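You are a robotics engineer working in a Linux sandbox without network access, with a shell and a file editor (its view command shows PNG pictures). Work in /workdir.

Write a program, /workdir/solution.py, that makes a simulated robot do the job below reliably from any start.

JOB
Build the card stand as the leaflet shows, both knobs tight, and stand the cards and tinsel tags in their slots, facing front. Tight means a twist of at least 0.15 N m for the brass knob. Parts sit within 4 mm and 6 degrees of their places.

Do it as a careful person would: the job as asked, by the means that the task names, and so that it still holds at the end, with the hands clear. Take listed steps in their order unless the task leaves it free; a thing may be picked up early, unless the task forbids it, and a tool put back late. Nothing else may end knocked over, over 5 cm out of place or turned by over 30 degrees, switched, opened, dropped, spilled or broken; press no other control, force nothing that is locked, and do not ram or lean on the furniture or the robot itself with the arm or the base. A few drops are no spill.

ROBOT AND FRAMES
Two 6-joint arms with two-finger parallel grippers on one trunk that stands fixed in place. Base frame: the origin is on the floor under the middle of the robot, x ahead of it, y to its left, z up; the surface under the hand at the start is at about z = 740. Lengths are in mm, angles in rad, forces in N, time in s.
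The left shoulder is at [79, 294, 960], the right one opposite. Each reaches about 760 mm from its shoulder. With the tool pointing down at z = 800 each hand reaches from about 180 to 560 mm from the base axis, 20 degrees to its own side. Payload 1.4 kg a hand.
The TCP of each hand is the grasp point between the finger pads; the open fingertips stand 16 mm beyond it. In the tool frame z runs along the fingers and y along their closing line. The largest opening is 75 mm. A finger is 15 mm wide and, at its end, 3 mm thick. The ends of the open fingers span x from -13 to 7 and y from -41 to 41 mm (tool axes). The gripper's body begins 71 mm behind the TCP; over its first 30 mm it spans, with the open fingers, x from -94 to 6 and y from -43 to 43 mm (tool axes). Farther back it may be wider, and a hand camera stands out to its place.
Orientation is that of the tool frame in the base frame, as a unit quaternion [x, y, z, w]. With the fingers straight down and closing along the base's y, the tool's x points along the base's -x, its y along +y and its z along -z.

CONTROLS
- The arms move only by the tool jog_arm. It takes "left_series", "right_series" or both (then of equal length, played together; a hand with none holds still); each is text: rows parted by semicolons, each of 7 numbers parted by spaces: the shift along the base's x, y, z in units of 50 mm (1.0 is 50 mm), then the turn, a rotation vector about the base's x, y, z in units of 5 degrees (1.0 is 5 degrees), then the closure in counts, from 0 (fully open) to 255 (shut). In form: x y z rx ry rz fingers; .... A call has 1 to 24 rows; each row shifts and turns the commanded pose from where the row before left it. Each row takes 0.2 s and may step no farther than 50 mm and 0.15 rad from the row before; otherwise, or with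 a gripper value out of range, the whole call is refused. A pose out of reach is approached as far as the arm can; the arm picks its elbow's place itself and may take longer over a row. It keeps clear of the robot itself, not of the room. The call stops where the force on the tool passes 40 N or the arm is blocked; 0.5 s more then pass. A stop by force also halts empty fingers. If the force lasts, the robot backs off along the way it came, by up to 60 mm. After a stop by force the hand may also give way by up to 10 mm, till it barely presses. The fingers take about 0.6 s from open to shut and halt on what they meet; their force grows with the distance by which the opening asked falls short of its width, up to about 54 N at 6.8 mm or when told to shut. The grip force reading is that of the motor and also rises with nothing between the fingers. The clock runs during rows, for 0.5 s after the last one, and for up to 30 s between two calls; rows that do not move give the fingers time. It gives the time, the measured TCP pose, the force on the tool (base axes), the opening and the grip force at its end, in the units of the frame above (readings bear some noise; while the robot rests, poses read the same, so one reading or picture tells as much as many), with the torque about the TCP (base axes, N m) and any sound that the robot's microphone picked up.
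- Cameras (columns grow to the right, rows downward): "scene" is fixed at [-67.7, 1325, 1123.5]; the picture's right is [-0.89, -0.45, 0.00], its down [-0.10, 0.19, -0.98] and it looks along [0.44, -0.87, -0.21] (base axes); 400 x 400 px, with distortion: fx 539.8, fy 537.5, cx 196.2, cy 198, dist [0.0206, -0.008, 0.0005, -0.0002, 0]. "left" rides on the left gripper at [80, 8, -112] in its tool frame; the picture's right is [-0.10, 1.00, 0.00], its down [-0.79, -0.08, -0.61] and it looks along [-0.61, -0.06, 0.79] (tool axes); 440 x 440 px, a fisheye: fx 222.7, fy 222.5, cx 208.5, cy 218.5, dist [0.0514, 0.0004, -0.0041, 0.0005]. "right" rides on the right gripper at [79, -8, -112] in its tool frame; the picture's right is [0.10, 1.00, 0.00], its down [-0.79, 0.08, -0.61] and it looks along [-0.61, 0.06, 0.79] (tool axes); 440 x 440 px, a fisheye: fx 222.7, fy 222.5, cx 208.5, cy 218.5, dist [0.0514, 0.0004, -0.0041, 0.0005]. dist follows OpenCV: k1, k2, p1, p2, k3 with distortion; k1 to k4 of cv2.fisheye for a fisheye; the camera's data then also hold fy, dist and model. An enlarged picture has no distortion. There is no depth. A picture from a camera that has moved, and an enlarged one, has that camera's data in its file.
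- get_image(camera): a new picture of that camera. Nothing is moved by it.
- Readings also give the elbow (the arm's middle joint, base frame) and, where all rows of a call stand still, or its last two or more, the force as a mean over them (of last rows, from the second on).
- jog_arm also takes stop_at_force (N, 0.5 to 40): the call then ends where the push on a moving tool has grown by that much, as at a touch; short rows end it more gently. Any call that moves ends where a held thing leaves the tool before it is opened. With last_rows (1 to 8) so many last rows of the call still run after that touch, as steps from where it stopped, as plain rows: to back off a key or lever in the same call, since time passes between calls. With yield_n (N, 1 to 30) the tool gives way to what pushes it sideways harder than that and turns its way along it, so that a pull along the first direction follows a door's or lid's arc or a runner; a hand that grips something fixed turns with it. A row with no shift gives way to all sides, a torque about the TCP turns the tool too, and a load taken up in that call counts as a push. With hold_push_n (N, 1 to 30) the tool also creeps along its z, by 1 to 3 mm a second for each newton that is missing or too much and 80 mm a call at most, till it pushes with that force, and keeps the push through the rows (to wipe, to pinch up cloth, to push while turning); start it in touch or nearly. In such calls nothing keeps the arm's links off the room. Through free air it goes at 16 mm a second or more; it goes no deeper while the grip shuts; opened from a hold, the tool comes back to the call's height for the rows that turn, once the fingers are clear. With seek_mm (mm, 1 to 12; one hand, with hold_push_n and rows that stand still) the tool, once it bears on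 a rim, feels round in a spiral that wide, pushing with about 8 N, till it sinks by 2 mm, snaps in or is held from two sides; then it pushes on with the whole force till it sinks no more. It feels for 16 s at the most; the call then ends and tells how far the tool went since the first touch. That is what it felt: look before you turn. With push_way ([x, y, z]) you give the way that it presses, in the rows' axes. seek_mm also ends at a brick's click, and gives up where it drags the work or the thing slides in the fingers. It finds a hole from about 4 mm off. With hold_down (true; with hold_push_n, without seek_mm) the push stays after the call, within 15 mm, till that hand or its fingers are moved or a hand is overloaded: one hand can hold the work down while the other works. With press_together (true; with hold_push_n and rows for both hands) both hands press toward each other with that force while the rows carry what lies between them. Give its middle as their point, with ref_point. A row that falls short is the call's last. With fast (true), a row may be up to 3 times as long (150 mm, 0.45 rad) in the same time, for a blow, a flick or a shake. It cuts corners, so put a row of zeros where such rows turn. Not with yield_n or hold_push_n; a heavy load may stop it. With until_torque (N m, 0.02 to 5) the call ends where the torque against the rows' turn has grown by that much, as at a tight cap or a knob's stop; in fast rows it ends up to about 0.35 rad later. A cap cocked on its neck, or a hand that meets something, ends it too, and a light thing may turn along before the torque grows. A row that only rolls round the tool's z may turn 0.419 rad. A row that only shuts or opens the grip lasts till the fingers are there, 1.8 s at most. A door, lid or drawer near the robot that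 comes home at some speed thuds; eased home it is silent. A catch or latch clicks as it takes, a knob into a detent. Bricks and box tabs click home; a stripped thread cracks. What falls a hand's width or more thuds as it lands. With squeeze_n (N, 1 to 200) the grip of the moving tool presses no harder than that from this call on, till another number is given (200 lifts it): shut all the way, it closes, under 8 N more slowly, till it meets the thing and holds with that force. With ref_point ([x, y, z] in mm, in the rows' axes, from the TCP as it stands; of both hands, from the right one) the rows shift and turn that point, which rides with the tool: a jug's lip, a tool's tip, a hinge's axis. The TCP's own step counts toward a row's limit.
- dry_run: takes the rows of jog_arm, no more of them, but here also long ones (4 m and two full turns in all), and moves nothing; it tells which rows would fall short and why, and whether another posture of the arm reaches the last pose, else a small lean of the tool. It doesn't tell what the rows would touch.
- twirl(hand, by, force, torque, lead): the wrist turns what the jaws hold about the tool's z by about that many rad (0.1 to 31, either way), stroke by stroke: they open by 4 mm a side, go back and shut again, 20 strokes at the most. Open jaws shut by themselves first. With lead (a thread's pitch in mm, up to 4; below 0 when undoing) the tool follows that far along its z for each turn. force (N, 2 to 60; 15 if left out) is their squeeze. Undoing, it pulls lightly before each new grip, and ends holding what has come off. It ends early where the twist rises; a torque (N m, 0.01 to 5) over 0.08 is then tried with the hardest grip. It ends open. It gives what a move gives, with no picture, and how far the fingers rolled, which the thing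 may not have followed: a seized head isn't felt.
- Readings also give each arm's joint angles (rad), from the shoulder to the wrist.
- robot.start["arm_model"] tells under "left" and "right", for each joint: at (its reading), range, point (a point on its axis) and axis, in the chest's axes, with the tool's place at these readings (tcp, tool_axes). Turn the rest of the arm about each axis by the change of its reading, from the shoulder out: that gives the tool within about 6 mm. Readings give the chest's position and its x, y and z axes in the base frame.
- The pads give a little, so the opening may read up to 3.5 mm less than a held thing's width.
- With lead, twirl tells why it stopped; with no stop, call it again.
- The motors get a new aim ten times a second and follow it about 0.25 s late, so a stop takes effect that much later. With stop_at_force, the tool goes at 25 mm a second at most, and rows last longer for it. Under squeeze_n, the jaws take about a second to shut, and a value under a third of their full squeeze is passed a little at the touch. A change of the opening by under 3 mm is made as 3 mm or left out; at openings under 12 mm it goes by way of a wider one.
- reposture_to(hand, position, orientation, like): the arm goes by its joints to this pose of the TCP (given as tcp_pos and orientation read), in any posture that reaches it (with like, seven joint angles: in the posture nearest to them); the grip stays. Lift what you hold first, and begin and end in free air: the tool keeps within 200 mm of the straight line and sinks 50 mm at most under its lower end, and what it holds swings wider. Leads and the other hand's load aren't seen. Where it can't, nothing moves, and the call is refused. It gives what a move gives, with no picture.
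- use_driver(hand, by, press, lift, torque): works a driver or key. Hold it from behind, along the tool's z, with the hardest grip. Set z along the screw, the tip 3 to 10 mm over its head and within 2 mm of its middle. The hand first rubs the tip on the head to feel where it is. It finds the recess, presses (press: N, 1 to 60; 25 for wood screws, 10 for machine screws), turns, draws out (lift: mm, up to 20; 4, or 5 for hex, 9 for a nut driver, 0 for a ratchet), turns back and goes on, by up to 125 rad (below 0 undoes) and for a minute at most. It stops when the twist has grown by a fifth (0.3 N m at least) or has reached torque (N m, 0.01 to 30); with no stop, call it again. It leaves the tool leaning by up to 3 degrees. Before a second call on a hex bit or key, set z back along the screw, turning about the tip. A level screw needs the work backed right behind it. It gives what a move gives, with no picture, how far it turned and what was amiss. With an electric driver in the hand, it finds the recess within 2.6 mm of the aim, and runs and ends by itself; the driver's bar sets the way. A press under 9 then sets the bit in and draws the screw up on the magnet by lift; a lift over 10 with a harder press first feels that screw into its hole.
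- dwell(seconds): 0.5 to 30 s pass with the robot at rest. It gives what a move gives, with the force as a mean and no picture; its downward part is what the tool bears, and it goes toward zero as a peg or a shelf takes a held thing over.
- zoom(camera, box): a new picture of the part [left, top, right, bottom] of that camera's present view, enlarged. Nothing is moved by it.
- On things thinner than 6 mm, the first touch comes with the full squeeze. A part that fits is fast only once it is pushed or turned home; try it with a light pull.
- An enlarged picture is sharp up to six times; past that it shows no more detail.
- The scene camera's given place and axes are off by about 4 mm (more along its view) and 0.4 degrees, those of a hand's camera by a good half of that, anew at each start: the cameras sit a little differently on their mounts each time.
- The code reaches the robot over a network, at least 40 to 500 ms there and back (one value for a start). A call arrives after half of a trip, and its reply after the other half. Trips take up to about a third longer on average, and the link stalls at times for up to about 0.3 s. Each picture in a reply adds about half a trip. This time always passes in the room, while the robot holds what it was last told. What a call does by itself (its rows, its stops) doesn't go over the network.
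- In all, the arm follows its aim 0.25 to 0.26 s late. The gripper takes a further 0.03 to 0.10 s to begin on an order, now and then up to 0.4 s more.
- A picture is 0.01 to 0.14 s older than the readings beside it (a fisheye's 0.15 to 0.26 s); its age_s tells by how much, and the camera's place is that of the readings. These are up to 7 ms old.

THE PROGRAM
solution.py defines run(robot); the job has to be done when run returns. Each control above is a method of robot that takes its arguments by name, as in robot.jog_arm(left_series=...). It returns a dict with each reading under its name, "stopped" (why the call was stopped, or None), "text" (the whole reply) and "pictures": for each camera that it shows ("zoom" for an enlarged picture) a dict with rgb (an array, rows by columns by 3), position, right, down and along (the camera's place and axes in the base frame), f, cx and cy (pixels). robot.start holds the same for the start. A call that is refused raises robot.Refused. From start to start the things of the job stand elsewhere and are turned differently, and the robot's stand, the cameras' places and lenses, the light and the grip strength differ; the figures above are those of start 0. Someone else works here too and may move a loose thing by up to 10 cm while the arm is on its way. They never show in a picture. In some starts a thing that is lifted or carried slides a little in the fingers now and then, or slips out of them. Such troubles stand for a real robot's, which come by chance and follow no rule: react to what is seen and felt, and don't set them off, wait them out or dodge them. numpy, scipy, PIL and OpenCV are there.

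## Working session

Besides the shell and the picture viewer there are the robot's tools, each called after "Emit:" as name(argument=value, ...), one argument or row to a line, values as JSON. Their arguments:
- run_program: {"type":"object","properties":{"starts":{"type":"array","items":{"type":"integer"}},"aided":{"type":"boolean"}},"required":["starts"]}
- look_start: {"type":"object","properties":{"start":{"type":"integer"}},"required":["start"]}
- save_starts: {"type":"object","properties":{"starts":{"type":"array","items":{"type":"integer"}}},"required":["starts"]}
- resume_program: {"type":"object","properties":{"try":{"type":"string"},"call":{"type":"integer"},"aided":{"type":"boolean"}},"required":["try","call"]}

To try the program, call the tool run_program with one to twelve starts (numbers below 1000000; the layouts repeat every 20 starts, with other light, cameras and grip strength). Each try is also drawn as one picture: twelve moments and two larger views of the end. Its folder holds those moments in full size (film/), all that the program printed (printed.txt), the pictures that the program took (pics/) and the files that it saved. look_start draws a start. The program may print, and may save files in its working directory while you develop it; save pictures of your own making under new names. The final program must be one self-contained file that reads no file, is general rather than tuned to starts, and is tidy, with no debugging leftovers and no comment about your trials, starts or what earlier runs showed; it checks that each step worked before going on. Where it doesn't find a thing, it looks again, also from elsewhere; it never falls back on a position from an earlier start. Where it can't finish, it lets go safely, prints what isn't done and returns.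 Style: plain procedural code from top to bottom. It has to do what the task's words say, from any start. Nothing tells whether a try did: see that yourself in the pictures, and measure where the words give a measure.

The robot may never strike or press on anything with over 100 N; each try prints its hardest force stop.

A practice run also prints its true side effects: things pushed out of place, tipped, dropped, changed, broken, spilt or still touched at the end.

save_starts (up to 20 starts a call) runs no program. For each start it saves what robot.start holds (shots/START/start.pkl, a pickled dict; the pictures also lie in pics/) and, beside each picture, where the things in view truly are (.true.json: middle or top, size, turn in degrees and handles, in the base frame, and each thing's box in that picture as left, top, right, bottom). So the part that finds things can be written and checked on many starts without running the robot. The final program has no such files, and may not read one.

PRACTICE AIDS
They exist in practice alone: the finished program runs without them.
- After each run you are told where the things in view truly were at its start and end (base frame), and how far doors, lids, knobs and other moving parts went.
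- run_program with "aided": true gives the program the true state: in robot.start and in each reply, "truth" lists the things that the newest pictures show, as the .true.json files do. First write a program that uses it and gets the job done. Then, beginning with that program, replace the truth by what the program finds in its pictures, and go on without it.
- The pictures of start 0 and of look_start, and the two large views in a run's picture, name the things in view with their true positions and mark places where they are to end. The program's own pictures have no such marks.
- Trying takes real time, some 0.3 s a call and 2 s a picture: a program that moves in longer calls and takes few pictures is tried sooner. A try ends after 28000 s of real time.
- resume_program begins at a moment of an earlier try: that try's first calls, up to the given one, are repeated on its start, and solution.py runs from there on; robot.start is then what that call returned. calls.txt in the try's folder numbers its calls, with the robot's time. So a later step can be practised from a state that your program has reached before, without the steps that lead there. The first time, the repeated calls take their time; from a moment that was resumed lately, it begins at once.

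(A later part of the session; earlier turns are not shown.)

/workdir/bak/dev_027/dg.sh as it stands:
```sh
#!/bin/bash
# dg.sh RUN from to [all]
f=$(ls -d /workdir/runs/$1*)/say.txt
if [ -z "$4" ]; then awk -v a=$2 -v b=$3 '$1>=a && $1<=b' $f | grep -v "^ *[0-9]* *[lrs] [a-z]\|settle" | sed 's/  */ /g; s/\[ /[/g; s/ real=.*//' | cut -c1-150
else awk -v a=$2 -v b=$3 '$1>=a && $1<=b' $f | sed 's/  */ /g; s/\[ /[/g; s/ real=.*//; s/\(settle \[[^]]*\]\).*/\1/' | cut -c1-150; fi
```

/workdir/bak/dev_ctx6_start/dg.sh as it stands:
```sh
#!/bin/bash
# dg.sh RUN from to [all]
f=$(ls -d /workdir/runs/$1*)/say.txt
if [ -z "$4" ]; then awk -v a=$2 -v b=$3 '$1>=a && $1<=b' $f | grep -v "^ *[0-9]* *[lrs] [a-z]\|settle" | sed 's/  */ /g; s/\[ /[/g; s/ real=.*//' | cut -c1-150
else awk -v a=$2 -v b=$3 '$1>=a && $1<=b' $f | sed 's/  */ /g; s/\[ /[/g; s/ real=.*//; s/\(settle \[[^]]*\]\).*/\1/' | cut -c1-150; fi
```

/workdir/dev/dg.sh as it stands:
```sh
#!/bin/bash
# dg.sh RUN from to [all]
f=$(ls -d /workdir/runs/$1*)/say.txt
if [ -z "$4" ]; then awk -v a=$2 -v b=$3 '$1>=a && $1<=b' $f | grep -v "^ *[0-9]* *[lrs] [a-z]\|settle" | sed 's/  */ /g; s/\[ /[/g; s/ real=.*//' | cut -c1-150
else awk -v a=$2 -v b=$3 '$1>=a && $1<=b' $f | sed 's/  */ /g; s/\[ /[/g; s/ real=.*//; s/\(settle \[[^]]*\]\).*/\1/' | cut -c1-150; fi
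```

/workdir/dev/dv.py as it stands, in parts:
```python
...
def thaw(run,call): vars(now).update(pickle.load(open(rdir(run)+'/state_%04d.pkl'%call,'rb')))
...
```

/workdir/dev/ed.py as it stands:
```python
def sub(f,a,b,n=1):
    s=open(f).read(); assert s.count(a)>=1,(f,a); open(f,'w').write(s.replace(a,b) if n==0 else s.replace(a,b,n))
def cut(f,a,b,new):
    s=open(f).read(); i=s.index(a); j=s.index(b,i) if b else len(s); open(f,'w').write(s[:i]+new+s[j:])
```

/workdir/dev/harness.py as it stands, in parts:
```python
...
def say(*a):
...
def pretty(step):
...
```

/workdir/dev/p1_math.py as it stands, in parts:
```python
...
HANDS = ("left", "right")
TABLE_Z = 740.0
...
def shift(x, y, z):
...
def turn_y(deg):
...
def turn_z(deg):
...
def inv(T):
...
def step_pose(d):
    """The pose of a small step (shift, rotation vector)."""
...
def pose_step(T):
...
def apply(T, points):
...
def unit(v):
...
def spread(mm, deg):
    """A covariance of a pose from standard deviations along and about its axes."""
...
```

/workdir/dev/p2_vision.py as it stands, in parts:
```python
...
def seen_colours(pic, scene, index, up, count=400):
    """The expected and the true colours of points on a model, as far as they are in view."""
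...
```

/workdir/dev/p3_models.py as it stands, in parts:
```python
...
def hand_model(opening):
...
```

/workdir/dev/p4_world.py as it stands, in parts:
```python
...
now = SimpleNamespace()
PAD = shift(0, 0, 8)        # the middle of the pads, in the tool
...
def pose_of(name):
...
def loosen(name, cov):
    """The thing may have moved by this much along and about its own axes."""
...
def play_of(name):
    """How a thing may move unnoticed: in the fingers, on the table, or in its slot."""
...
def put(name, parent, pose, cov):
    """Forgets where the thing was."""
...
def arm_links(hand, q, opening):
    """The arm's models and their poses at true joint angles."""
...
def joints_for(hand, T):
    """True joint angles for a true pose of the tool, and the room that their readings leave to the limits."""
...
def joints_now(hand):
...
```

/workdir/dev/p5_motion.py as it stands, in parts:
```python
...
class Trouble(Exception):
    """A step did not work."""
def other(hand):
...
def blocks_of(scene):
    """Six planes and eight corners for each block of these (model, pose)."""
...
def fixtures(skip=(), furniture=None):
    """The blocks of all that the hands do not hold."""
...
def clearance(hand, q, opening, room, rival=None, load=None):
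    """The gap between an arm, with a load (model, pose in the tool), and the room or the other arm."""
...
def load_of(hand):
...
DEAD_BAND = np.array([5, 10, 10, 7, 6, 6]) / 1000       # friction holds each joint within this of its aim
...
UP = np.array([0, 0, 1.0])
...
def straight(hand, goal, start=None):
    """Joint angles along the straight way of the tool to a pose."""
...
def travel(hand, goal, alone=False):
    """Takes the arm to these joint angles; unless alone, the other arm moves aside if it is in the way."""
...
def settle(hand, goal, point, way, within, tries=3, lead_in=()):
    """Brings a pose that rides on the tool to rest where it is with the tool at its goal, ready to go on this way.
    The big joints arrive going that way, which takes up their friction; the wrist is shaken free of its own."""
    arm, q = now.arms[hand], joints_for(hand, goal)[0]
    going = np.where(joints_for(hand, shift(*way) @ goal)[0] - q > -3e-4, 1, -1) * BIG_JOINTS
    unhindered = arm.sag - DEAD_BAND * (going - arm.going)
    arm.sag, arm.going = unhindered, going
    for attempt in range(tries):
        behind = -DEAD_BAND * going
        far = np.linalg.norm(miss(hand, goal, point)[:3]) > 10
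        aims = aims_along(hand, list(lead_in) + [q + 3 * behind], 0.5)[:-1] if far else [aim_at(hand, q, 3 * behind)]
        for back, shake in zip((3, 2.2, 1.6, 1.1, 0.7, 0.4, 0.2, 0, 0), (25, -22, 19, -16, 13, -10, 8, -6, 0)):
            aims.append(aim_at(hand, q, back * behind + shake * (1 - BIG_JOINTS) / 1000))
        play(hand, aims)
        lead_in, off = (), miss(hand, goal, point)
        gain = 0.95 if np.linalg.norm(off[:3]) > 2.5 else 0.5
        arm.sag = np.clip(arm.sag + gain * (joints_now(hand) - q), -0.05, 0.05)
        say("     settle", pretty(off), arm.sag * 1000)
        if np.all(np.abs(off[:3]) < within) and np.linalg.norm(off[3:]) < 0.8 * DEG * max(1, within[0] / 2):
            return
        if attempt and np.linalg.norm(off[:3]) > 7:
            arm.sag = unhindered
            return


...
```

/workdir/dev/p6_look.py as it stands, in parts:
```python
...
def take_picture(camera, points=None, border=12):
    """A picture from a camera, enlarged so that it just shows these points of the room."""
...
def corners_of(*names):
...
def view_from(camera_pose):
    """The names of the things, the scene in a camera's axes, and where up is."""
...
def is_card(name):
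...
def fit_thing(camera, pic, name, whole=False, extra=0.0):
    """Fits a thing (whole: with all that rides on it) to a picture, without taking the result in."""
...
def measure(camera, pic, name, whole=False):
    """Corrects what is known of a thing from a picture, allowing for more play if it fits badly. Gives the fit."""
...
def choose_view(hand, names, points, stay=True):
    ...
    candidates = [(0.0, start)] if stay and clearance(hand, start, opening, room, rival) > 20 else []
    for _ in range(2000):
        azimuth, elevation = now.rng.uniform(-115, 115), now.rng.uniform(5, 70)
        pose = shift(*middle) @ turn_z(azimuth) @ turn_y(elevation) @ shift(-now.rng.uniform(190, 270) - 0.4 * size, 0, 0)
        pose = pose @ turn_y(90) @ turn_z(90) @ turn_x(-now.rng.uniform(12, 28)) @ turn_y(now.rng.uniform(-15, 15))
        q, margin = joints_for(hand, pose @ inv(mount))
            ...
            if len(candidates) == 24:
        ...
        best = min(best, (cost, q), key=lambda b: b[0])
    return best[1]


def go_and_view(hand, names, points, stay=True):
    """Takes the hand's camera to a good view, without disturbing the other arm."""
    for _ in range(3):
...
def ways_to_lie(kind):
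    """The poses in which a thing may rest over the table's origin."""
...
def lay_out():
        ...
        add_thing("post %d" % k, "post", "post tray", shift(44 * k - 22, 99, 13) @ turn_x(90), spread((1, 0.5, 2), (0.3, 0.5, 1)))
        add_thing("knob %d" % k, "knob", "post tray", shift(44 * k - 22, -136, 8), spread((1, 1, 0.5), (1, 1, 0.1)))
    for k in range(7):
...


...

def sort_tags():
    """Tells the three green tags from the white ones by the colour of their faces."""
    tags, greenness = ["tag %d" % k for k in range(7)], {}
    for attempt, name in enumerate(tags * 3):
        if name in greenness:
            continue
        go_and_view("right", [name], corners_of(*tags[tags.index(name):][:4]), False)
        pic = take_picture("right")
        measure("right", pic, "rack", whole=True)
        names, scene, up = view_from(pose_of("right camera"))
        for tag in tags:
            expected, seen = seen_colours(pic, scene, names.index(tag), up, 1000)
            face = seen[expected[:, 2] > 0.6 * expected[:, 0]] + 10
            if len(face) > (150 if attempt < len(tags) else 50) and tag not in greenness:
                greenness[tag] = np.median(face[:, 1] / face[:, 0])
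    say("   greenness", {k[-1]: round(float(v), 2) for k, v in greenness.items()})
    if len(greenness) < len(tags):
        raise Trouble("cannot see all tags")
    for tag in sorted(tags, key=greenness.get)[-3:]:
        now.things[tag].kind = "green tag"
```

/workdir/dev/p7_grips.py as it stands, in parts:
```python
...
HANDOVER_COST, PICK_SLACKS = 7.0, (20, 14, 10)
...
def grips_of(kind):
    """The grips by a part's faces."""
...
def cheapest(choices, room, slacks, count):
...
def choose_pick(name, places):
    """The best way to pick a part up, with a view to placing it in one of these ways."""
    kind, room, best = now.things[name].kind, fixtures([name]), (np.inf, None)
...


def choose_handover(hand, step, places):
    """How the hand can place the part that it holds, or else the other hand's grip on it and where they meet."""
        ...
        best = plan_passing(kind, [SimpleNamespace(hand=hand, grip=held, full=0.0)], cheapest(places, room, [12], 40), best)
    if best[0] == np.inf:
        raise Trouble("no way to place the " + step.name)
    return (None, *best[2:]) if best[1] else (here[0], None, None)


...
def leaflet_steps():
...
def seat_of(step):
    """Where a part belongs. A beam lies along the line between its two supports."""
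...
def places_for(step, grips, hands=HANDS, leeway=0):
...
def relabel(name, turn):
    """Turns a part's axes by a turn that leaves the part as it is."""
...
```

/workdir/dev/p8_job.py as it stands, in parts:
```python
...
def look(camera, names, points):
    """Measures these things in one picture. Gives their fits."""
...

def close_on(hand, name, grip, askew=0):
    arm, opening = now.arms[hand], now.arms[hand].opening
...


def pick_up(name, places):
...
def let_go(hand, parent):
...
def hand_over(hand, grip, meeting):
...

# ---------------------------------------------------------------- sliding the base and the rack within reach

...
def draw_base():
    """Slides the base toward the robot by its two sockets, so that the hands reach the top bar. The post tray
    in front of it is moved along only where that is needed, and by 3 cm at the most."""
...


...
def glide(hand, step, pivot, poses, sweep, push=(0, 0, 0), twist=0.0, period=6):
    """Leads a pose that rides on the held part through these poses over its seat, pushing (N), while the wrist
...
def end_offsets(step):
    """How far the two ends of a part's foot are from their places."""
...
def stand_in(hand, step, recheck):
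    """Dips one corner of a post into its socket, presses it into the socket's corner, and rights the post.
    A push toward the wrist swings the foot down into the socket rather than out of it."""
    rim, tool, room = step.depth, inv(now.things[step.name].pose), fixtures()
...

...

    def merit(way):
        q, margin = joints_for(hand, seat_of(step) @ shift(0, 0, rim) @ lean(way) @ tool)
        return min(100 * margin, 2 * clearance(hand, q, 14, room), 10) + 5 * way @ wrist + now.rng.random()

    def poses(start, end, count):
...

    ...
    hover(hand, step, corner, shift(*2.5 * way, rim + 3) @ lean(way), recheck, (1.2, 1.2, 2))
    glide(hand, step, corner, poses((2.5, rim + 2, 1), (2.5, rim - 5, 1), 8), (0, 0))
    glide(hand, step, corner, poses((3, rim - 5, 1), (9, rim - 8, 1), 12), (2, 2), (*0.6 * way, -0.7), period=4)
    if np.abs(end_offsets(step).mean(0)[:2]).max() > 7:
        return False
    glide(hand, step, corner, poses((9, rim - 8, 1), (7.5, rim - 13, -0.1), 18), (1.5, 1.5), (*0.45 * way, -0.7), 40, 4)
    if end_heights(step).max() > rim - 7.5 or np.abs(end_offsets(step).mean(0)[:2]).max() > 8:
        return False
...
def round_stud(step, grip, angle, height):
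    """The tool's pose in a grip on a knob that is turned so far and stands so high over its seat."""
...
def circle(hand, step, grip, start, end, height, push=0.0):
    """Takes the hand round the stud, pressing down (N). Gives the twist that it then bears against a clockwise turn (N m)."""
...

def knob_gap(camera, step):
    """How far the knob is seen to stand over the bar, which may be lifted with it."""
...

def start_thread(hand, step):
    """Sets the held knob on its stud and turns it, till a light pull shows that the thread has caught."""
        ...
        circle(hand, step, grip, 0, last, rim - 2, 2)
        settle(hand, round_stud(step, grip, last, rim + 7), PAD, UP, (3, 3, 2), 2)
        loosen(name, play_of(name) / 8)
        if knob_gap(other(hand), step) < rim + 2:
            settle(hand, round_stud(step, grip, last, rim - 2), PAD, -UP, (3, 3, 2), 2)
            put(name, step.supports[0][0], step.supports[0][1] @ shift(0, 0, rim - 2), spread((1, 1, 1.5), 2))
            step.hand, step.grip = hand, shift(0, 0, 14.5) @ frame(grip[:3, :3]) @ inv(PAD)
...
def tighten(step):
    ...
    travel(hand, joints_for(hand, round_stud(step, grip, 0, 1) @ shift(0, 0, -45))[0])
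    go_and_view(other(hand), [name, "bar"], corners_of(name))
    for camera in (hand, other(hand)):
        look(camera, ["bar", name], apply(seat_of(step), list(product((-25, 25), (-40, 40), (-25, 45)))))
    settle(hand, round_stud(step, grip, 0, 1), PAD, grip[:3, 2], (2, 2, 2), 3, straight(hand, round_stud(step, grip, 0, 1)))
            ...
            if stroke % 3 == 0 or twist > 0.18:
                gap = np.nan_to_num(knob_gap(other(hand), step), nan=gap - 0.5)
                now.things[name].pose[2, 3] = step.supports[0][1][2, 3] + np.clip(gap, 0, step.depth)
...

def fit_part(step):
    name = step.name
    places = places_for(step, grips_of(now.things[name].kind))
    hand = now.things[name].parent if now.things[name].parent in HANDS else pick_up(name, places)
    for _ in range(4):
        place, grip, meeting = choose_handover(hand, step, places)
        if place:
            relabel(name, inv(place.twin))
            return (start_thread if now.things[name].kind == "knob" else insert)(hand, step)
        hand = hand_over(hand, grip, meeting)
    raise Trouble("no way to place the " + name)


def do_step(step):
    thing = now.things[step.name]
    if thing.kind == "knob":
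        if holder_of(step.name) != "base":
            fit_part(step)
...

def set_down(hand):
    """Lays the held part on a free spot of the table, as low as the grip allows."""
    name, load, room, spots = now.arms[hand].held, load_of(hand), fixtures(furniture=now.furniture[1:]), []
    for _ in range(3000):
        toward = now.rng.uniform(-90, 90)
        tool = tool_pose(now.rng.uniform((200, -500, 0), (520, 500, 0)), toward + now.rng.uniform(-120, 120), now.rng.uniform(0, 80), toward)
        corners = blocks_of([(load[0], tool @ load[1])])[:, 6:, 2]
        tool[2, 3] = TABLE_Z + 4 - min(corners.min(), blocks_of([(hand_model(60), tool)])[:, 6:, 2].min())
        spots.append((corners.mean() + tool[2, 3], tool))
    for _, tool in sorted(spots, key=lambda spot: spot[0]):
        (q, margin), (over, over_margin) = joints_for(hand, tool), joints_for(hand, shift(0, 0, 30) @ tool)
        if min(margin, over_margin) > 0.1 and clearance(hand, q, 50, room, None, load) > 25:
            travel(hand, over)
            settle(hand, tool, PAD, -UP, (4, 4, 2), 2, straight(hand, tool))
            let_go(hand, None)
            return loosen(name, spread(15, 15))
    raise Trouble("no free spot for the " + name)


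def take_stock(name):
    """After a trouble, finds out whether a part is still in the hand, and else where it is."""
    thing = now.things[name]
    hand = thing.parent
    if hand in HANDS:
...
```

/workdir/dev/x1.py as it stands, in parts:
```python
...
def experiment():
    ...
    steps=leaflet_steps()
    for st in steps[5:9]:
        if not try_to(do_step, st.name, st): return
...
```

```bash
cd /workdir/dev && python3 - <<'E'
from ed import *
M,L,G,J,P='p3_models.py','p6_look.py','p7_grips.py','p8_job.py','p5_motion.py'
cut(L,'def sort_tags',None,'''def sort_tags():
    """Tells the three green tags from the four white ones by the ratio of green to red in their faces."""
    tags, neither = ["tag %d" % k for k in range(7)], 1.2
    ratios = dict.fromkeys(tags, neither)
    for name in tags[3:] + tags * 2:
        if ratios[name] != neither:
            continue
        go_and_view("right", [name], corners_of(*tags[tags.index(name):][:4]), False)
        pic = take_picture("right")
        measure("right", pic, "rack", whole=True)
        names, scene, up = view_from(pose_of("right camera"))
        for tag in tags:
            expected, seen = seen_colours(pic, scene, names.index(tag), up, 1000)
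            face = seen[expected[:, 2] > 0.6 * expected[:, 0]] + 10
            if len(face) > 120 and unit(inv(scene[names.index(tag)][1])[:3, 3])[0] < -0.3:
                ratios[tag] = np.median(face[:, 1] / face[:, 0])
        values = np.array(list(ratios.values()))
        say("   greenness", values)
        if np.sum(values > neither) == 3 or np.sum(values < neither) == 4:
            for tag in sorted(tags, key=ratios.get)[-3:]:
                now.things[tag].kind = "green tag"
            return
    raise Trouble("cannot tell the tags apart")
''')
sub(L,'shift(44 * k - 22, -136, 8)','shift(22 - 44 * k, -136, 8)')
sub(L,'''    for _ in range(2000):
        azimuth, elevation = now.rng.uniform(-115, 115), now.rng.uniform(5, 70)
        pose = shift(*middle) @ turn_z(azimuth) @ turn_y(elevation) @ shift(-now.rng.uniform(190, 270) - 0.4 * size, 0, 0)
''','''    for k in range(4000):
        azimuth, elevation, distance = now.rng.uniform((-115, 5, 190), (115, 70, 270 + min(k / 6, 280)))
        pose = shift(*middle) @ turn_z(azimuth) @ turn_y(elevation) @ shift(-distance - 0.4 * size, 0, 0)
''')
sub(P,'''    unhindered = arm.sag - DEAD_BAND * (going - arm.going)
    arm.sag, arm.going = unhindered, going
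''','''    unhindered, shifted = arm.sag - DEAD_BAND * (going - arm.going), np.zeros(3)
    arm.sag, arm.going = unhindered, going
    slope = np.array([joints_for(hand, shift(*axis) @ goal)[0] - q for axis in np.eye(3)]).T
''')
sub(P,'''        gain = 0.95 if np.linalg.norm(off[:3]) > 2.5 else 0.5
        arm.sag = np.clip(arm.sag + gain * (joints_now(hand) - q), -0.05, 0.05)
        say("     settle", pretty(off), arm.sag * 1000)
''','''        # A miss is put down to the joints' sag, but to a shift of the aim where that would take much sag.
        error = (0.95 if np.linalg.norm(off[:3]) > 2.5 else 0.5) * (joints_now(hand) - q)
        drift = np.linalg.solve(slope.T @ slope + 0.007 ** 2 * np.eye(3), slope.T @ error)
        arm.sag, arm.aim, shifted = np.clip(arm.sag + error - slope @ drift, -0.06, 0.06), shift(*drift) @ arm.aim, shifted + drift
        say("     settle", pretty(off), arm.sag * 1000, drift)
''')
sub(P,'''            arm.sag = unhindered
''','''            arm.sag, arm.aim = unhindered, shift(*-shifted) @ arm.aim
''')
sub(G,'''            return best[1]
    raise Trouble("no grip on the " + name)''','''            return best[1]
    spare = [] if is_card(name) else cheapest(picks, room, PICK_SLACKS, 20)
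    if not spare:
        raise Trouble("no grip on the " + name)
    return spare[0]''')
sub(G,'''"""The best way to pick a part up, with a view to placing it in one of these ways."""''','''"""The best way to pick a part up, with a view to placing it in one of these ways, or else to laying it down elsewhere."""''')
sub(G,'''    if best[0] == np.inf:
        raise Trouble("no way to place the " + step.name)
    return (None, *best[2:]) if best[1] else (here[0], None, None)''','''    return (here[0], None, None) if here and not best[1] else (None, *best[2:])''')
cut(J,'def fit_part','def do_step','''def fit_part(step):
    name, thing = step.name, now.things[step.name]
    places = places_for(step, grips_of(thing.kind))
    for _ in range(6):
        hand = thing.parent if thing.parent in HANDS else pick_up(name, places)
        place, grip, meeting = choose_handover(hand, step, places)
        if place:
            relabel(name, inv(place.twin))
            return (start_thread if thing.kind == "knob" else insert)(hand, step)
        if grip:
            hand_over(hand, grip, meeting)
        elif not is_card(name):
            set_down(hand)
    raise Trouble("no way to place the " + name)


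''')
cut(J,'def set_down','def take_stock','')
sub(J,'''# ---------------------------------------------------------------- sliding''','''def set_down(hand):
    """Lays the held part on a free spot of the table, as flat as the grip allows."""
    name, (model, held), room = now.arms[hand].held, load_of(hand), fixtures(furniture=now.furniture[1:])
    rests, spots = ways_to_lie(now.things[name].kind), []
    for k in range(12000):
        x, y, yaw, tilt = now.rng.uniform((230, -500, -180, -90), (520, 500, 180, 90))
        pose = shift(x, y, 0) @ turn_z(yaw) @ turn_y(tilt * (k % 4 == 0)) @ rests[now.rng.integers(len(rests))]
        low = blocks_of([(model, pose), (hand_model(40), pose @ inv(held))])[:, 6:, 2].min()
        pose = shift(0, 0, TABLE_Z + 1 - low) @ pose
        spots.append((apply(pose, model["low"] + model["high"])[2] / 2 + pose[2, 3] / 2 - 5 * pose[2, 2] + np.hypot(x - 320, y) / 100, pose @ inv(held)))
    for _, tool in sorted(spots, key=lambda spot: spot[0]):
        (q, margin), (over, over_margin) = joints_for(hand, tool), joints_for(hand, shift(0, 0, 30) @ tool)
        if min(margin, over_margin) > 0.1 and clearance(hand, q, 50, room, None, (model, held)) > 16:
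            travel(hand, over)
            loosen(name, play_of(name))
            look(hand, [name], corners_of(name))
            settle(hand, tool, PAD, -UP, (4, 4, 2), 2, straight(hand, tool))
            let_go(hand, None)
            return loosen(name, spread(5, 5))
    raise Trouble("no free spot for the " + name)


# ---------------------------------------------------------------- sliding''')
cut(J,'def knob_gap','def start_thread','''def round_knob(step):
    return apply(seat_of(step), list(product((-25, 25), (-40, 40), (-25, 45))))


def knob_gap(step):
    """How far the knob is seen to stand over the bar, which may be lifted with it. A picture tells little of
    the depth, so the knob is taken to be where the line of sight passes nearest to the stud."""
    gaps, hole = [], apply(inv(pose_of("bar")), seat_of(step)[:3, 3])[:2]
    for camera in HANDS:
        pic = take_picture(camera, round_knob(step))
        fits = [fit_thing(camera, pic, name, extra=spread((2, 2, 3), turn)) for name, turn in ((step.name, 2), ("bar", 0.8))]
        knob, bar = (pose_of(fit.name) @ step_pose(fit.step) for fit in fits)
        off = (inv(bar) @ knob)[:3, 3] - (*hole, 20)
        sight = unit((inv(bar) @ (knob - pose_of(camera + " camera")))[:3, 3])
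        if all(fit.good for fit in fits) and fits[0].weight > 5 and abs(sight[2]) < 0.8:
            gaps.append(off[2] - sight[2] * (off[:2] @ sight[:2]) / (sight[:2] @ sight[:2]))
        say("     gap", camera[0], off, sight[2].round(1), ["m%.2f w%.0f" % (fit.matched, fit.weight) for fit in fits], np.array(gaps))
    return np.mean(gaps) if gaps else np.nan


''')
sub(J,'''        settle(hand, round_stud(step, grip, last, rim + 7), PAD, UP, (3, 3, 2), 2)
''','''        circle(hand, step, grip, last, last, rim + 8)
''')
sub(J,'''        if knob_gap(other(hand), step) < rim + 2:
            settle(hand, round_stud(step, grip, last, rim - 2), PAD, -UP, (3, 3, 2), 2)
''','''        if knob_gap(step) < rim + 1.5:
            circle(hand, step, grip, last, last, rim - 2)
''')
sub(J,'np.nan_to_num(knob_gap(other(hand), step), nan=gap - 0.5)','np.nan_to_num(knob_gap(step), nan=gap - 0.5)')
sub(J,'''    go_and_view(other(hand), [name, "bar"], corners_of(name))
    for camera in (hand, other(hand)):
        look(camera, ["bar", name], apply(seat_of(step), list(product((-25, 25), (-40, 40), (-25, 45)))))''','''    go_and_view(other(hand), [name, "bar"], round_knob(step))
    for camera in (other(hand), hand):
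        look(camera, ["bar", name], round_knob(step))''')
sub(J,'apply(pose, model["low"] + model["high"])[2] / 2 + pose[2, 3] / 2','apply(pose, (model["low"] + model["high"]) / 2)[2]')
E
./dg.sh 028_start14 50 146 | grep "glide\|TRIAL" | cut -c1-90 | sed 's/glide //; s/\] \[[-0-9. ]*\] \[/] [/' | awk '{printf "%s%s", $0, (NR%2? "   ;":"\n")}' | head -34
```

```text
 55 [-1.6 -3.3 29.1 | 7.8 -8.6 -0.5] [-1.0, 0.9, 1.9]   ; 56 [-4.4 -8.9 28.4 | 7.5 -8.7 -0.6] [2.1, 0.7, 2.2]
 57 [-0.0 -8.0 30.5 | -1.1 -1.1 0.2] [-0.2, -0.2, -0.7]   ; 57 TRIAL 0 [0.4 1. ] False
 58 [4.1 2.7 44.3 | -0.3 -0.6 0.5] [1.1, 0.4, -3.8]   ; 62 [-1.7 -4.2 29.3 | 7.8 -8.2 -0.6] [-1.8, 1.4, 2.2]
 63 [-5.5 -10.1 28.1 | 7.8 -8.5 -0.4] [1.1, 2.5, 3.5]   ; 64 [2.4 -8.5 30.3 | -0.8 -1.5 0.6] [-1.8, 0.7, 1.8]
 64 TRIAL 1 [0.4 -1.6] False   ; 65 [6.4 0.7 46.2 | -0.5 -1.0 0.3] [0.3, -0.5, -2.1]
 70 [0.5 -3.2 29.2 | 7.8 -8.6 -0.5] [-1.3, 0.5, -0.4]   ; 71 [-2.4 -9.3 28.4 | 7.4 -8.8 -0.6] [1.6, 1.3, 2.8]
 72 [2.6 -8.4 30.2 | -1.4 -1.1 0.1] [-1.2, 0.6, 1.1]   ; 72 TRIAL 2 [1.1 0.5] False
 73 [6.9 1.7 45.6 | -0.6 -0.8 0.6] [0.0, 1.0, -2.3]   ; 76 [-1.4 2.2 29.5 | -8.2 -8.5 0.5] [0.9, -0.6, 1.3]
 77 [-7.0 10.0 26.2 | -7.7 -8.0 0.8] [3.8, -3.4, 0.2]   ; 78 [-8.3 7.9 16.5 | 0.3 0.9 -0.2] [-1.6, 1.0, 1.0]
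 78 TRIAL 3 [-0.6 0.7] True   ; 79 [2.9 0.1 44.5 | -0.4 -0.8 -0.0] [-1.4, 1.2, -1.6]
 84 [-0.7 1.8 29.3 | -8.2 -8.5 0.5] [-0.8, 1.2, 3.3]   ; 85 [-4.8 10.2 28.4 | -7.9 -8.6 0.9] [2.4, -3.1, 1.4]
 86 [-1.0 8.6 29.5 | 0.4 -0.9 0.6] [-3.1, 2.3, 3.5]   ; 86 TRIAL 4 [0.4 0.4] False
 87 [2.1 -2.7 44.9 | -0.4 -0.6 -0.3] [-2.0, 2.1, -0.5]   ; 89 [-0.5 2.8 29.7 | -8.3 -8.7 0.6] [-0.5, 0.8, 1.8]
 90 [-4.9 10.4 28.5 | -7.9 -8.5 0.8] [1.4, -2.2, 0.0]   ; 91 [-1.1 8.3 29.3 | 0.5 -0.8 0.5] [-3.2, 3.5, 2.7]
 91 TRIAL 5 [0. 0.7] False   ; 92 [3.6 -2.5 46.6 | -0.4 -0.9 -0.0] [0.6, 0.1, -1.8]
 105 [-0.8 -4.6 29.6 | 7.6 -8.6 -0.6] [-0.6, 0.3, 1.9]   ; 106 [-3.6 -8.8 28.7 | 7.5 -8.7 -0.4] [1.9, 2.1, 2.2]
 107 [0.8 -8.0 30.5 | -1.3 -1.1 0.2] [-1.4, 0.9, 0.4]   ; 108 [4.6 1.8 45.5 | -0.6 -0.5 0.4] [2.0, -0.3, -2.5]
 112 [-1.7 1.9 29.5 | -8.5 -8.5 0.5] [-1.6, 0.9, 3.7]   ; 113 [-5.2 10.4 28.8 | -7.8 -8.4 1.0] [2.0, -2.6, 1.1]
 114 [-2.2 7.7 29.3 | 0.4 -0.5 0.6] [-4.6, 1.9, 3.0]   ; 115 [3.6 -4.0 49.5 | -0.6 -1.1 -0.5] [1.1, 0.5, -1.7]
 123 [-1.8 -4.4 29.0 | 7.7 -8.4 -0.6] [-1.0, 1.0, 2.7]   ; 124 [-3.9 -9.1 28.6 | 7.6 -8.9 -0.5] [0.8, 0.6, 2.8]
 125 [1.7 -7.8 30.2 | -1.2 -1.3 0.3] [-0.1, 0.7, 0.1]   ; 126 [4.9 3.0 43.6 | -0.6 -0.7 0.7] [-0.8, 1.0, -1.9]
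 129 [0.0 1.1 29.6 | -8.5 -8.7 0.5] [-0.5, 1.1, 1.9]   ; 130 [-3.9 10.5 28.8 | -8.1 -8.7 1.2] [0.7, -2.5, 0.1]
 131 [-0.9 7.6 29.2 | 0.2 -0.8 1.0] [-3.3, 2.9, 3.9]   ; 132 [2.8 -2.2 45.2 | -0.4 -0.5 0.1] [-0.6, 0.5, -1.4]
 137 [-1.9 1.2 29.0 | -8.4 -8.5 0.4] [0.4, 0.9, 1.4]   ; 138 [-6.6 10.5 25.8 | -7.6 -8.2 1.1] [3.0, -3.5, -0.9]
 139 [-8.4 8.0 20.1 | 0.7 1.0 0.3] [-1.8, 0.9, 0.8]   ; 140 [-1.1 0.5 1.4 | 0.0 0.0 0.1] [-0.8, 0.6, 1.7]
```

```bash
cd /workdir/dev && python3 - <<'E'
from ed import *
J='p8_job.py'
sub(J,'''    A push toward the wrist swings the foot down into the socket rather than out of it."""''','''    The corner is one away from the wrist: only that way can a slanted hand push without lifting the foot."""''')
sub(J,'+ 5 * way @ wrist + now.rng.random()','- 5 * way @ wrist + now.rng.random()')
sub(J,'''    glide(hand, step, corner, poses((2.5, rim + 2, 1), (2.5, rim - 5, 1), 8), (0, 0))
    glide(hand, step, corner, poses((3, rim - 5, 1), (9, rim - 8, 1), 12), (2, 2), (*0.6 * way, -0.7), period=4)
    if np.abs(end_offsets(step).mean(0)[:2]).max() > 7:
        return False
    glide(hand, step, corner, poses((9, rim - 8, 1), (7.5, rim - 13, -0.1), 18), (1.5, 1.5), (*0.45 * way, -0.7), 40, 4)
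''','''    glide(hand, step, corner, poses((2, rim + 2, 1), (1.5, rim - 3.5, 1), 8), (0, 0), (0, 0, -0.3))
    glide(hand, step, corner, poses((2, rim - 3.5, 1), (8, rim - 6, 1), 12), (2, 2), (*0.65 * way, -1.2), period=4)
    if np.abs(end_offsets(step).mean(0)[:2]).max() > 7:
        return False
    glide(hand, step, corner, poses((8, rim - 6, 1), (7, rim - 13, -0.1), 18), (1.5, 1.5), (*0.45 * way, -1.2), 40, 4)
''')
sub('x1.py','steps[5:9]','steps[5:10]')
E
python3 mk.py x1.py; cat > t.py <<'E'
from dv import *
R='028_start9'; thaw(R,168); now.whim=0
T0=pose_of('post tray'); now.things['post tray'].pose=shift(-14,0,0)@T0
put('knob 1',None,shift(3000,0,0),spread(1,1))
st=leaflet_steps()[9]; t=time.time()
p=choose_pick('knob 0',places_for(st,grips_of('knob'))); print(p.hand,p.full,p.grip.pose[:3,2],time.time()-t)
h=p.hand; put('knob 0',h,inv(p.grip.pose),spread(1,1)); now.arms[h].held='knob 0'
import dv
class E(Exception): pass
def tr(hand,q): print(pose_step(arm_links(hand,q,0)[0][1]@now.things['knob 0'].pose),time.time()-t); raise E
dv.travel=tr
try: set_down(h)
except E: pass
E
python3 t.py
```

```text
2320 lines
left 2.2394572740559586 [ 0.   -0.26 -0.97] 0.5086431503295898
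[274.28 -47.28 771.    -0.    -0.    -1.24] 1.2709259986877441
```

Emit:
run_program(
  starts=[22,19,14],
  aided=true,
)

```text
start 22: the program ran to its end; ended at 19 s after 12 calls; force stops 0; side effects: none; picture: runs/029_start22/film.png
truly, at the start (base frame, mm): stand base middle [552.0, -75.0, 768.0], turned -93.0 degrees; stepped side middle [393.0, -438.0, 804.0], turned -90.0 degrees; stepped side middle [473.0, -438.0, 804.0], turned -90.0 degrees; red rail middle [520.0, 253.0, 770.0], turned 11.0 degrees; green rail middle [493.0, 442.0, 759.0], turned 159.0 degrees; blue rail middle [530.0, 202.0, 770.0], turned 11.0 degrees; post middle [357.0, 4.0, 753.0], turned 95.0 degrees; post middle [401.0, 8.0, 753.0], turned 95.0 degrees; top bar middle [510.0, 304.0, 767.0], turned 11.0 degrees; tinsel tag middle [413.0, -315.0, 795.0], turned -90.0 degrees; tinsel tag middle [456.0, -315.0, 795.0], turned -90.0 degrees; tinsel tag middle [542.0, -315.0, 795.0], turned -90.0 degrees; tinsel tag middle [628.0, -315.0, 795.0], turned -90.0 degrees; tinsel tag middle [370.0, -315.0, 795.0], turned -90.0 degrees; tinsel tag middle [499.0, -315.0, 795.0], turned -90.0 degrees; tinsel tag middle [585.0, -315.0, 795.0], turned -90.0 degrees
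truly, at the end (base frame, mm): stand base middle [552.0, -75.0, 768.0], turned -93.0 degrees; stepped side middle [393.0, -438.0, 804.0], turned -90.0 degrees; stepped side middle [473.0, -438.0, 804.0], turned -90.0 degrees; red rail middle [520.0, 253.0, 770.0], turned 11.0 degrees; green rail middle [493.0, 442.0, 759.0], turned 159.0 degrees; blue rail middle [530.0, 202.0, 770.0], turned 11.0 degrees; post middle [357.0, 4.0, 753.0], turned 95.0 degrees; post middle [401.0, 8.0, 753.0], turned 95.0 degrees; top bar middle [510.0, 304.0, 767.0], turned 11.0 degrees; tinsel tag middle [413.0, -315.0, 795.0], turned -90.0 degrees; tinsel tag middle [456.0, -315.0, 795.0], turned -90.0 degrees; tinsel tag middle [542.0, -315.0, 795.0], turned -90.0 degrees; tinsel tag middle [628.0, -315.0, 795.0], turned -90.0 degrees; tinsel tag middle [370.0, -315.0, 795.0], turned -90.0 degrees; tinsel tag middle [499.0, -315.0, 795.0], turned -90.0 degrees; tinsel tag middle [585.0, -315.0, 795.0], turned -90.0 degrees
 line 1334, in sort_tags
    raise Trouble("cannot tell the tags apart")
<run_path>.Trouble: cannot tell the tags apart

start 19: the program ran to its end; ended at 931 s after 384 calls; force stops 0; side effects: none; picture: runs/029_start19/film.png
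truly, at the start (base frame, mm): stand base middle [407.0, -16.0, 768.0], turned -95.0 degrees; stepped side middle [261.0, -392.0, 804.0], turned -88.0 degrees; stepped side middle [341.0, -389.0, 804.0], turned -88.0 degrees; red rail middle [378.0, 289.0, 770.0], turned -9.0 degrees; green rail middle [404.0, 471.0, 764.0], turned -156.0 degrees; blue rail middle [370.0, 237.0, 770.0], turned -9.0 degrees; post middle [199.0, 35.0, 753.0], turned 87.0 degrees; post middle [243.0, 32.0, 753.0], turned 87.0 degrees; top bar middle [386.0, 340.0, 767.0], turned -9.0 degrees; tinsel tag middle [276.0, -268.0, 795.0], turned -88.0 degrees; tinsel tag middle [319.0, -266.0, 795.0], turned -88.0 degrees; tinsel tag middle [405.0, -263.0, 795.0], turned -88.0 degrees; tinsel tag middle [491.0, -259.0, 795.0], turned -88.0 degrees; tinsel tag middle [233.0, -270.0, 795.0], turned -88.0 degrees; tinsel tag middle [362.0, -265.0, 795.0], turned -88.0 degrees; tinsel tag middle [448.0, -261.0, 795.0], turned -88.0 degrees
truly, at the end (base frame, mm): stand base middle [407.0, -16.0, 768.0], turned -95.0 degrees; stepped side middle [261.0, -392.0, 804.0], turned -88.0 degrees; stepped side middle [341.0, -389.0, 804.0], turned -88.0 degrees; red rail middle [378.0, 289.0, 770.0], turned -9.0 degrees; green rail middle [404.0, 471.0, 764.0], turned -156.0 degrees; blue rail middle [370.0, 237.0, 770.0], turned -9.0 degrees; post middle [484.0, 126.0, 865.0], turned 84.0 degrees; post middle [461.0, -169.0, 865.0], turned -95.0 degrees; top bar middle [473.0, -23.0, 946.0], turned -95.0 degrees; tinsel tag middle [276.0, -268.0, 795.0], turned -88.0 degrees; tinsel tag middle [319.0, -266.0, 795.0], turned -88.0 degrees; tinsel tag middle [405.0, -263.0, 795.0], turned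 -88.0 degrees; tinsel tag middle [491.0, -259.0, 795.0], turned -88.0 degrees; tinsel tag middle [233.0, -270.0, 795.0], turned -88.0 degrees; tinsel tag middle [362.0, -265.0, 795.0], turned -88.0 degrees; tinsel tag middle [448.0, -261.0, 795.0], turned -88.0 degrees
post 0: a pose is out of reach
knob 1: the knob 1 is not where it was
knob 1: the knob 1 is not where it was
knob 1: the knob 1 is not where it was
knob 1: the knob 1 is not where it was
knob 1: the knob 1 is not where it was
knob 1: the knob 1 is not where it was

start 14: the program ran to its end; ended at 1447 s after 616 calls; force stops 0; side effects: share knob0 is still touched; picture: runs/029_start14/film.png
truly, at the start (base frame, mm): stand base middle [596.0, -41.0, 768.0], turned -93.0 degrees; stepped side middle [393.0, -436.0, 804.0], turned -89.0 degrees; stepped side middle [473.0, -435.0, 804.0], turned -89.0 degrees; red rail middle [539.0, 252.0, 770.0], turned 2.0 degrees; green rail middle [519.0, 386.0, 765.0], turned 21.0 degrees; blue rail middle [541.0, 200.0, 770.0], turned 2.0 degrees; post middle [375.0, 15.0, 753.0], turned 95.0 degrees; post middle [419.0, 19.0, 753.0], turned 95.0 degrees; top bar middle [537.0, 304.0, 767.0], turned 2.0 degrees; tinsel tag middle [412.0, -312.0, 795.0], turned -89.0 degrees; tinsel tag middle [455.0, -312.0, 795.0], turned -89.0 degrees; tinsel tag middle [541.0, -311.0, 795.0], turned -89.0 degrees; tinsel tag middle [626.0, -310.0, 795.0], turned -89.0 degrees; tinsel tag middle [369.0, -313.0, 795.0], turned -89.0 degrees; tinsel tag middle [498.0, -312.0, 795.0], turned -89.0 degrees; tinsel tag middle [584.0, -311.0, 795.0], turned -89.0 degrees
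truly, at the end (base frame, mm): stand base middle [506.0, -37.0, 768.0], turned -90.0 degrees; stepped side middle [393.0, -436.0, 804.0], turned -89.0 degrees; stepped side middle [473.0, -435.0, 804.0], turned -89.0 degrees; red rail middle [539.0, 252.0, 770.0], turned 2.0 degrees; green rail middle [519.0, 386.0, 765.0], turned 21.0 degrees; blue rail middle [541.0, 200.0, 770.0], turned 2.0 degrees; post middle [572.0, 111.0, 865.0], turned -1.0 degrees; post middle [573.0, -185.0, 865.0], turned -1.0 degrees; top bar middle [574.0, -37.0, 946.0], turned -90.0 degrees; tinsel tag middle [412.0, -312.0, 795.0], turned -89.0 degrees; tinsel tag middle [455.0, -312.0, 795.0], turned -89.0 degrees; tinsel tag middle [541.0, -311.0, 795.0], turned -89.0 degrees; tinsel tag middle [626.0, -310.0, 795.0], turned -89.0 degrees; tinsel tag middle [369.0, -313.0, 795.0], turned -89.0 degrees; tinsel tag middle [498.0, -312.0, 795.0], turned -89.0 degrees; tinsel tag middle [584.0, -311.0, 795.0], turned -89.0 degrees
knob 1: a pose is out of reach
knob 1: a pose is out of reach
```

```bash
cd /workdir/dev && ./dg.sh 029_start22 0 20 | grep green | uniq -f1| cut -c1-80; for r in 029_start19 029_start14; do echo $r; ./dg.sh $r 0 999 | grep "TRIAL\|greenn\|close_on\|==\|TROUB" | cut -c1-70 | sed 's/TRIAL \([0-9]\) .*\] /T\1 /; s/== //; s/ t=.*//; s/close_on//; s/pad//' | tr '\n' ';' | cut -c1-1100; echo; done
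```

```text
 10 greenness [1.2 1.2 1.2 3.7 0.9 2.9 0.9]
 12 greenness [3.6 0.9 0.9 1.3 0.8 1. 0.9]
029_start19
 10 greenness [1.2 1.2 1.2 1.2 1.2 2.6 0.8]; 12 greenness [1.2 1.2 1.2 1.2 0.8 3.3 0.9]; 14 greenness [1.2 1.2 0.8 3.2 0.9 2.6 0.8]; 16 greenness [1.2 0.8 0.9 3.6 0.9 1.9 0.8]; 16 do_step post 0; 17 TROUBLE post 0 a pose is out of reach; 19 do_step post 0; 21  right post 0  [0. 9. 150.] z [0. -1. -0.]; 29  left post 0  [0. 0. 110.] z [0. 0.7 -0.7]; 48 T0 True; 55 T1 True; 64 T2 True; 70 T3 True; 78 T4 True; 83 T5 True; 84 insert left post 0; 104 do_step post 1; 108  left post 1  [0. 5. 110.] z [0. -1. 0.]; 112 insert left post 1; 154 do_step bar; 159  left bar  [0. 0. 8.1] z [0. 0. -1.]; 170  right bar  [0. -30. 10.] z [-1. -0. -0.]; 175 insert right bar; 196 do_step knob 0; 199  left knob 0  [0. 0. 14.5] z [0. -0.5 -0.9]; 222 tighten knob 0; 358 do_step knob 1; 361 TROUBLE knob 1 the knob 1 is not where it was; 363 do_step knob 1; 366 TROUBLE knob 1 the knob 1 is not where it was; 368 do_step knob 1; 370 TROUBLE knob 1 the knob 1 is not where it was; 372 do_step knob 1; 374 TROUBLE knob 1 the knob 1 is not where it was; 376 do_step knob 1; 379 TROUBLE knob 1 the knob 1 is not where 

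029_start14
 10 greenness [1.2 1.2 1.2 3.7 0.9 3.3 0.9]; 12 greenness [3.7 0.9 0.9 1.5 0.8 3.3 0.9]; 38 do_step post 0; 41  left post 0  [0. 7. 110.] z [0. -1. -0.3]; 58 T0 True; 65 T1 True; 74 T2 True; 81 T3 True; 90 T4 True; 96 T5 True; 97 insert left post 0; 117 do_step post 1; 120  left post 1  [0. 5. 110.] z [0. -1. 0.]; 124 insert left post 1; 148 do_step bar; 152  left bar  [0. 0. 8.1] z [0. 0. -1.]; 161  right bar  [0. -30. 10.] z [-1. -0. -0.]; 166 insert right bar; 193 do_step knob 0; 196  left knob 0  [0. 0. 14.5] z [0. -0.7 -0.7]; 221 tighten knob 0; 376 do_step knob 1; 378  right knob 1  [0. 0. 14.5] z [0. 0.7 -0.7]; 423 TROUBLE knob 1 a pose is out of reach; 425 do_step knob 1; 425 tighten knob 1; 444 TROUBLE knob 1 a pose is out of reach; 446 do_step knob 1; 446 tighten knob 1; 616 end;
```

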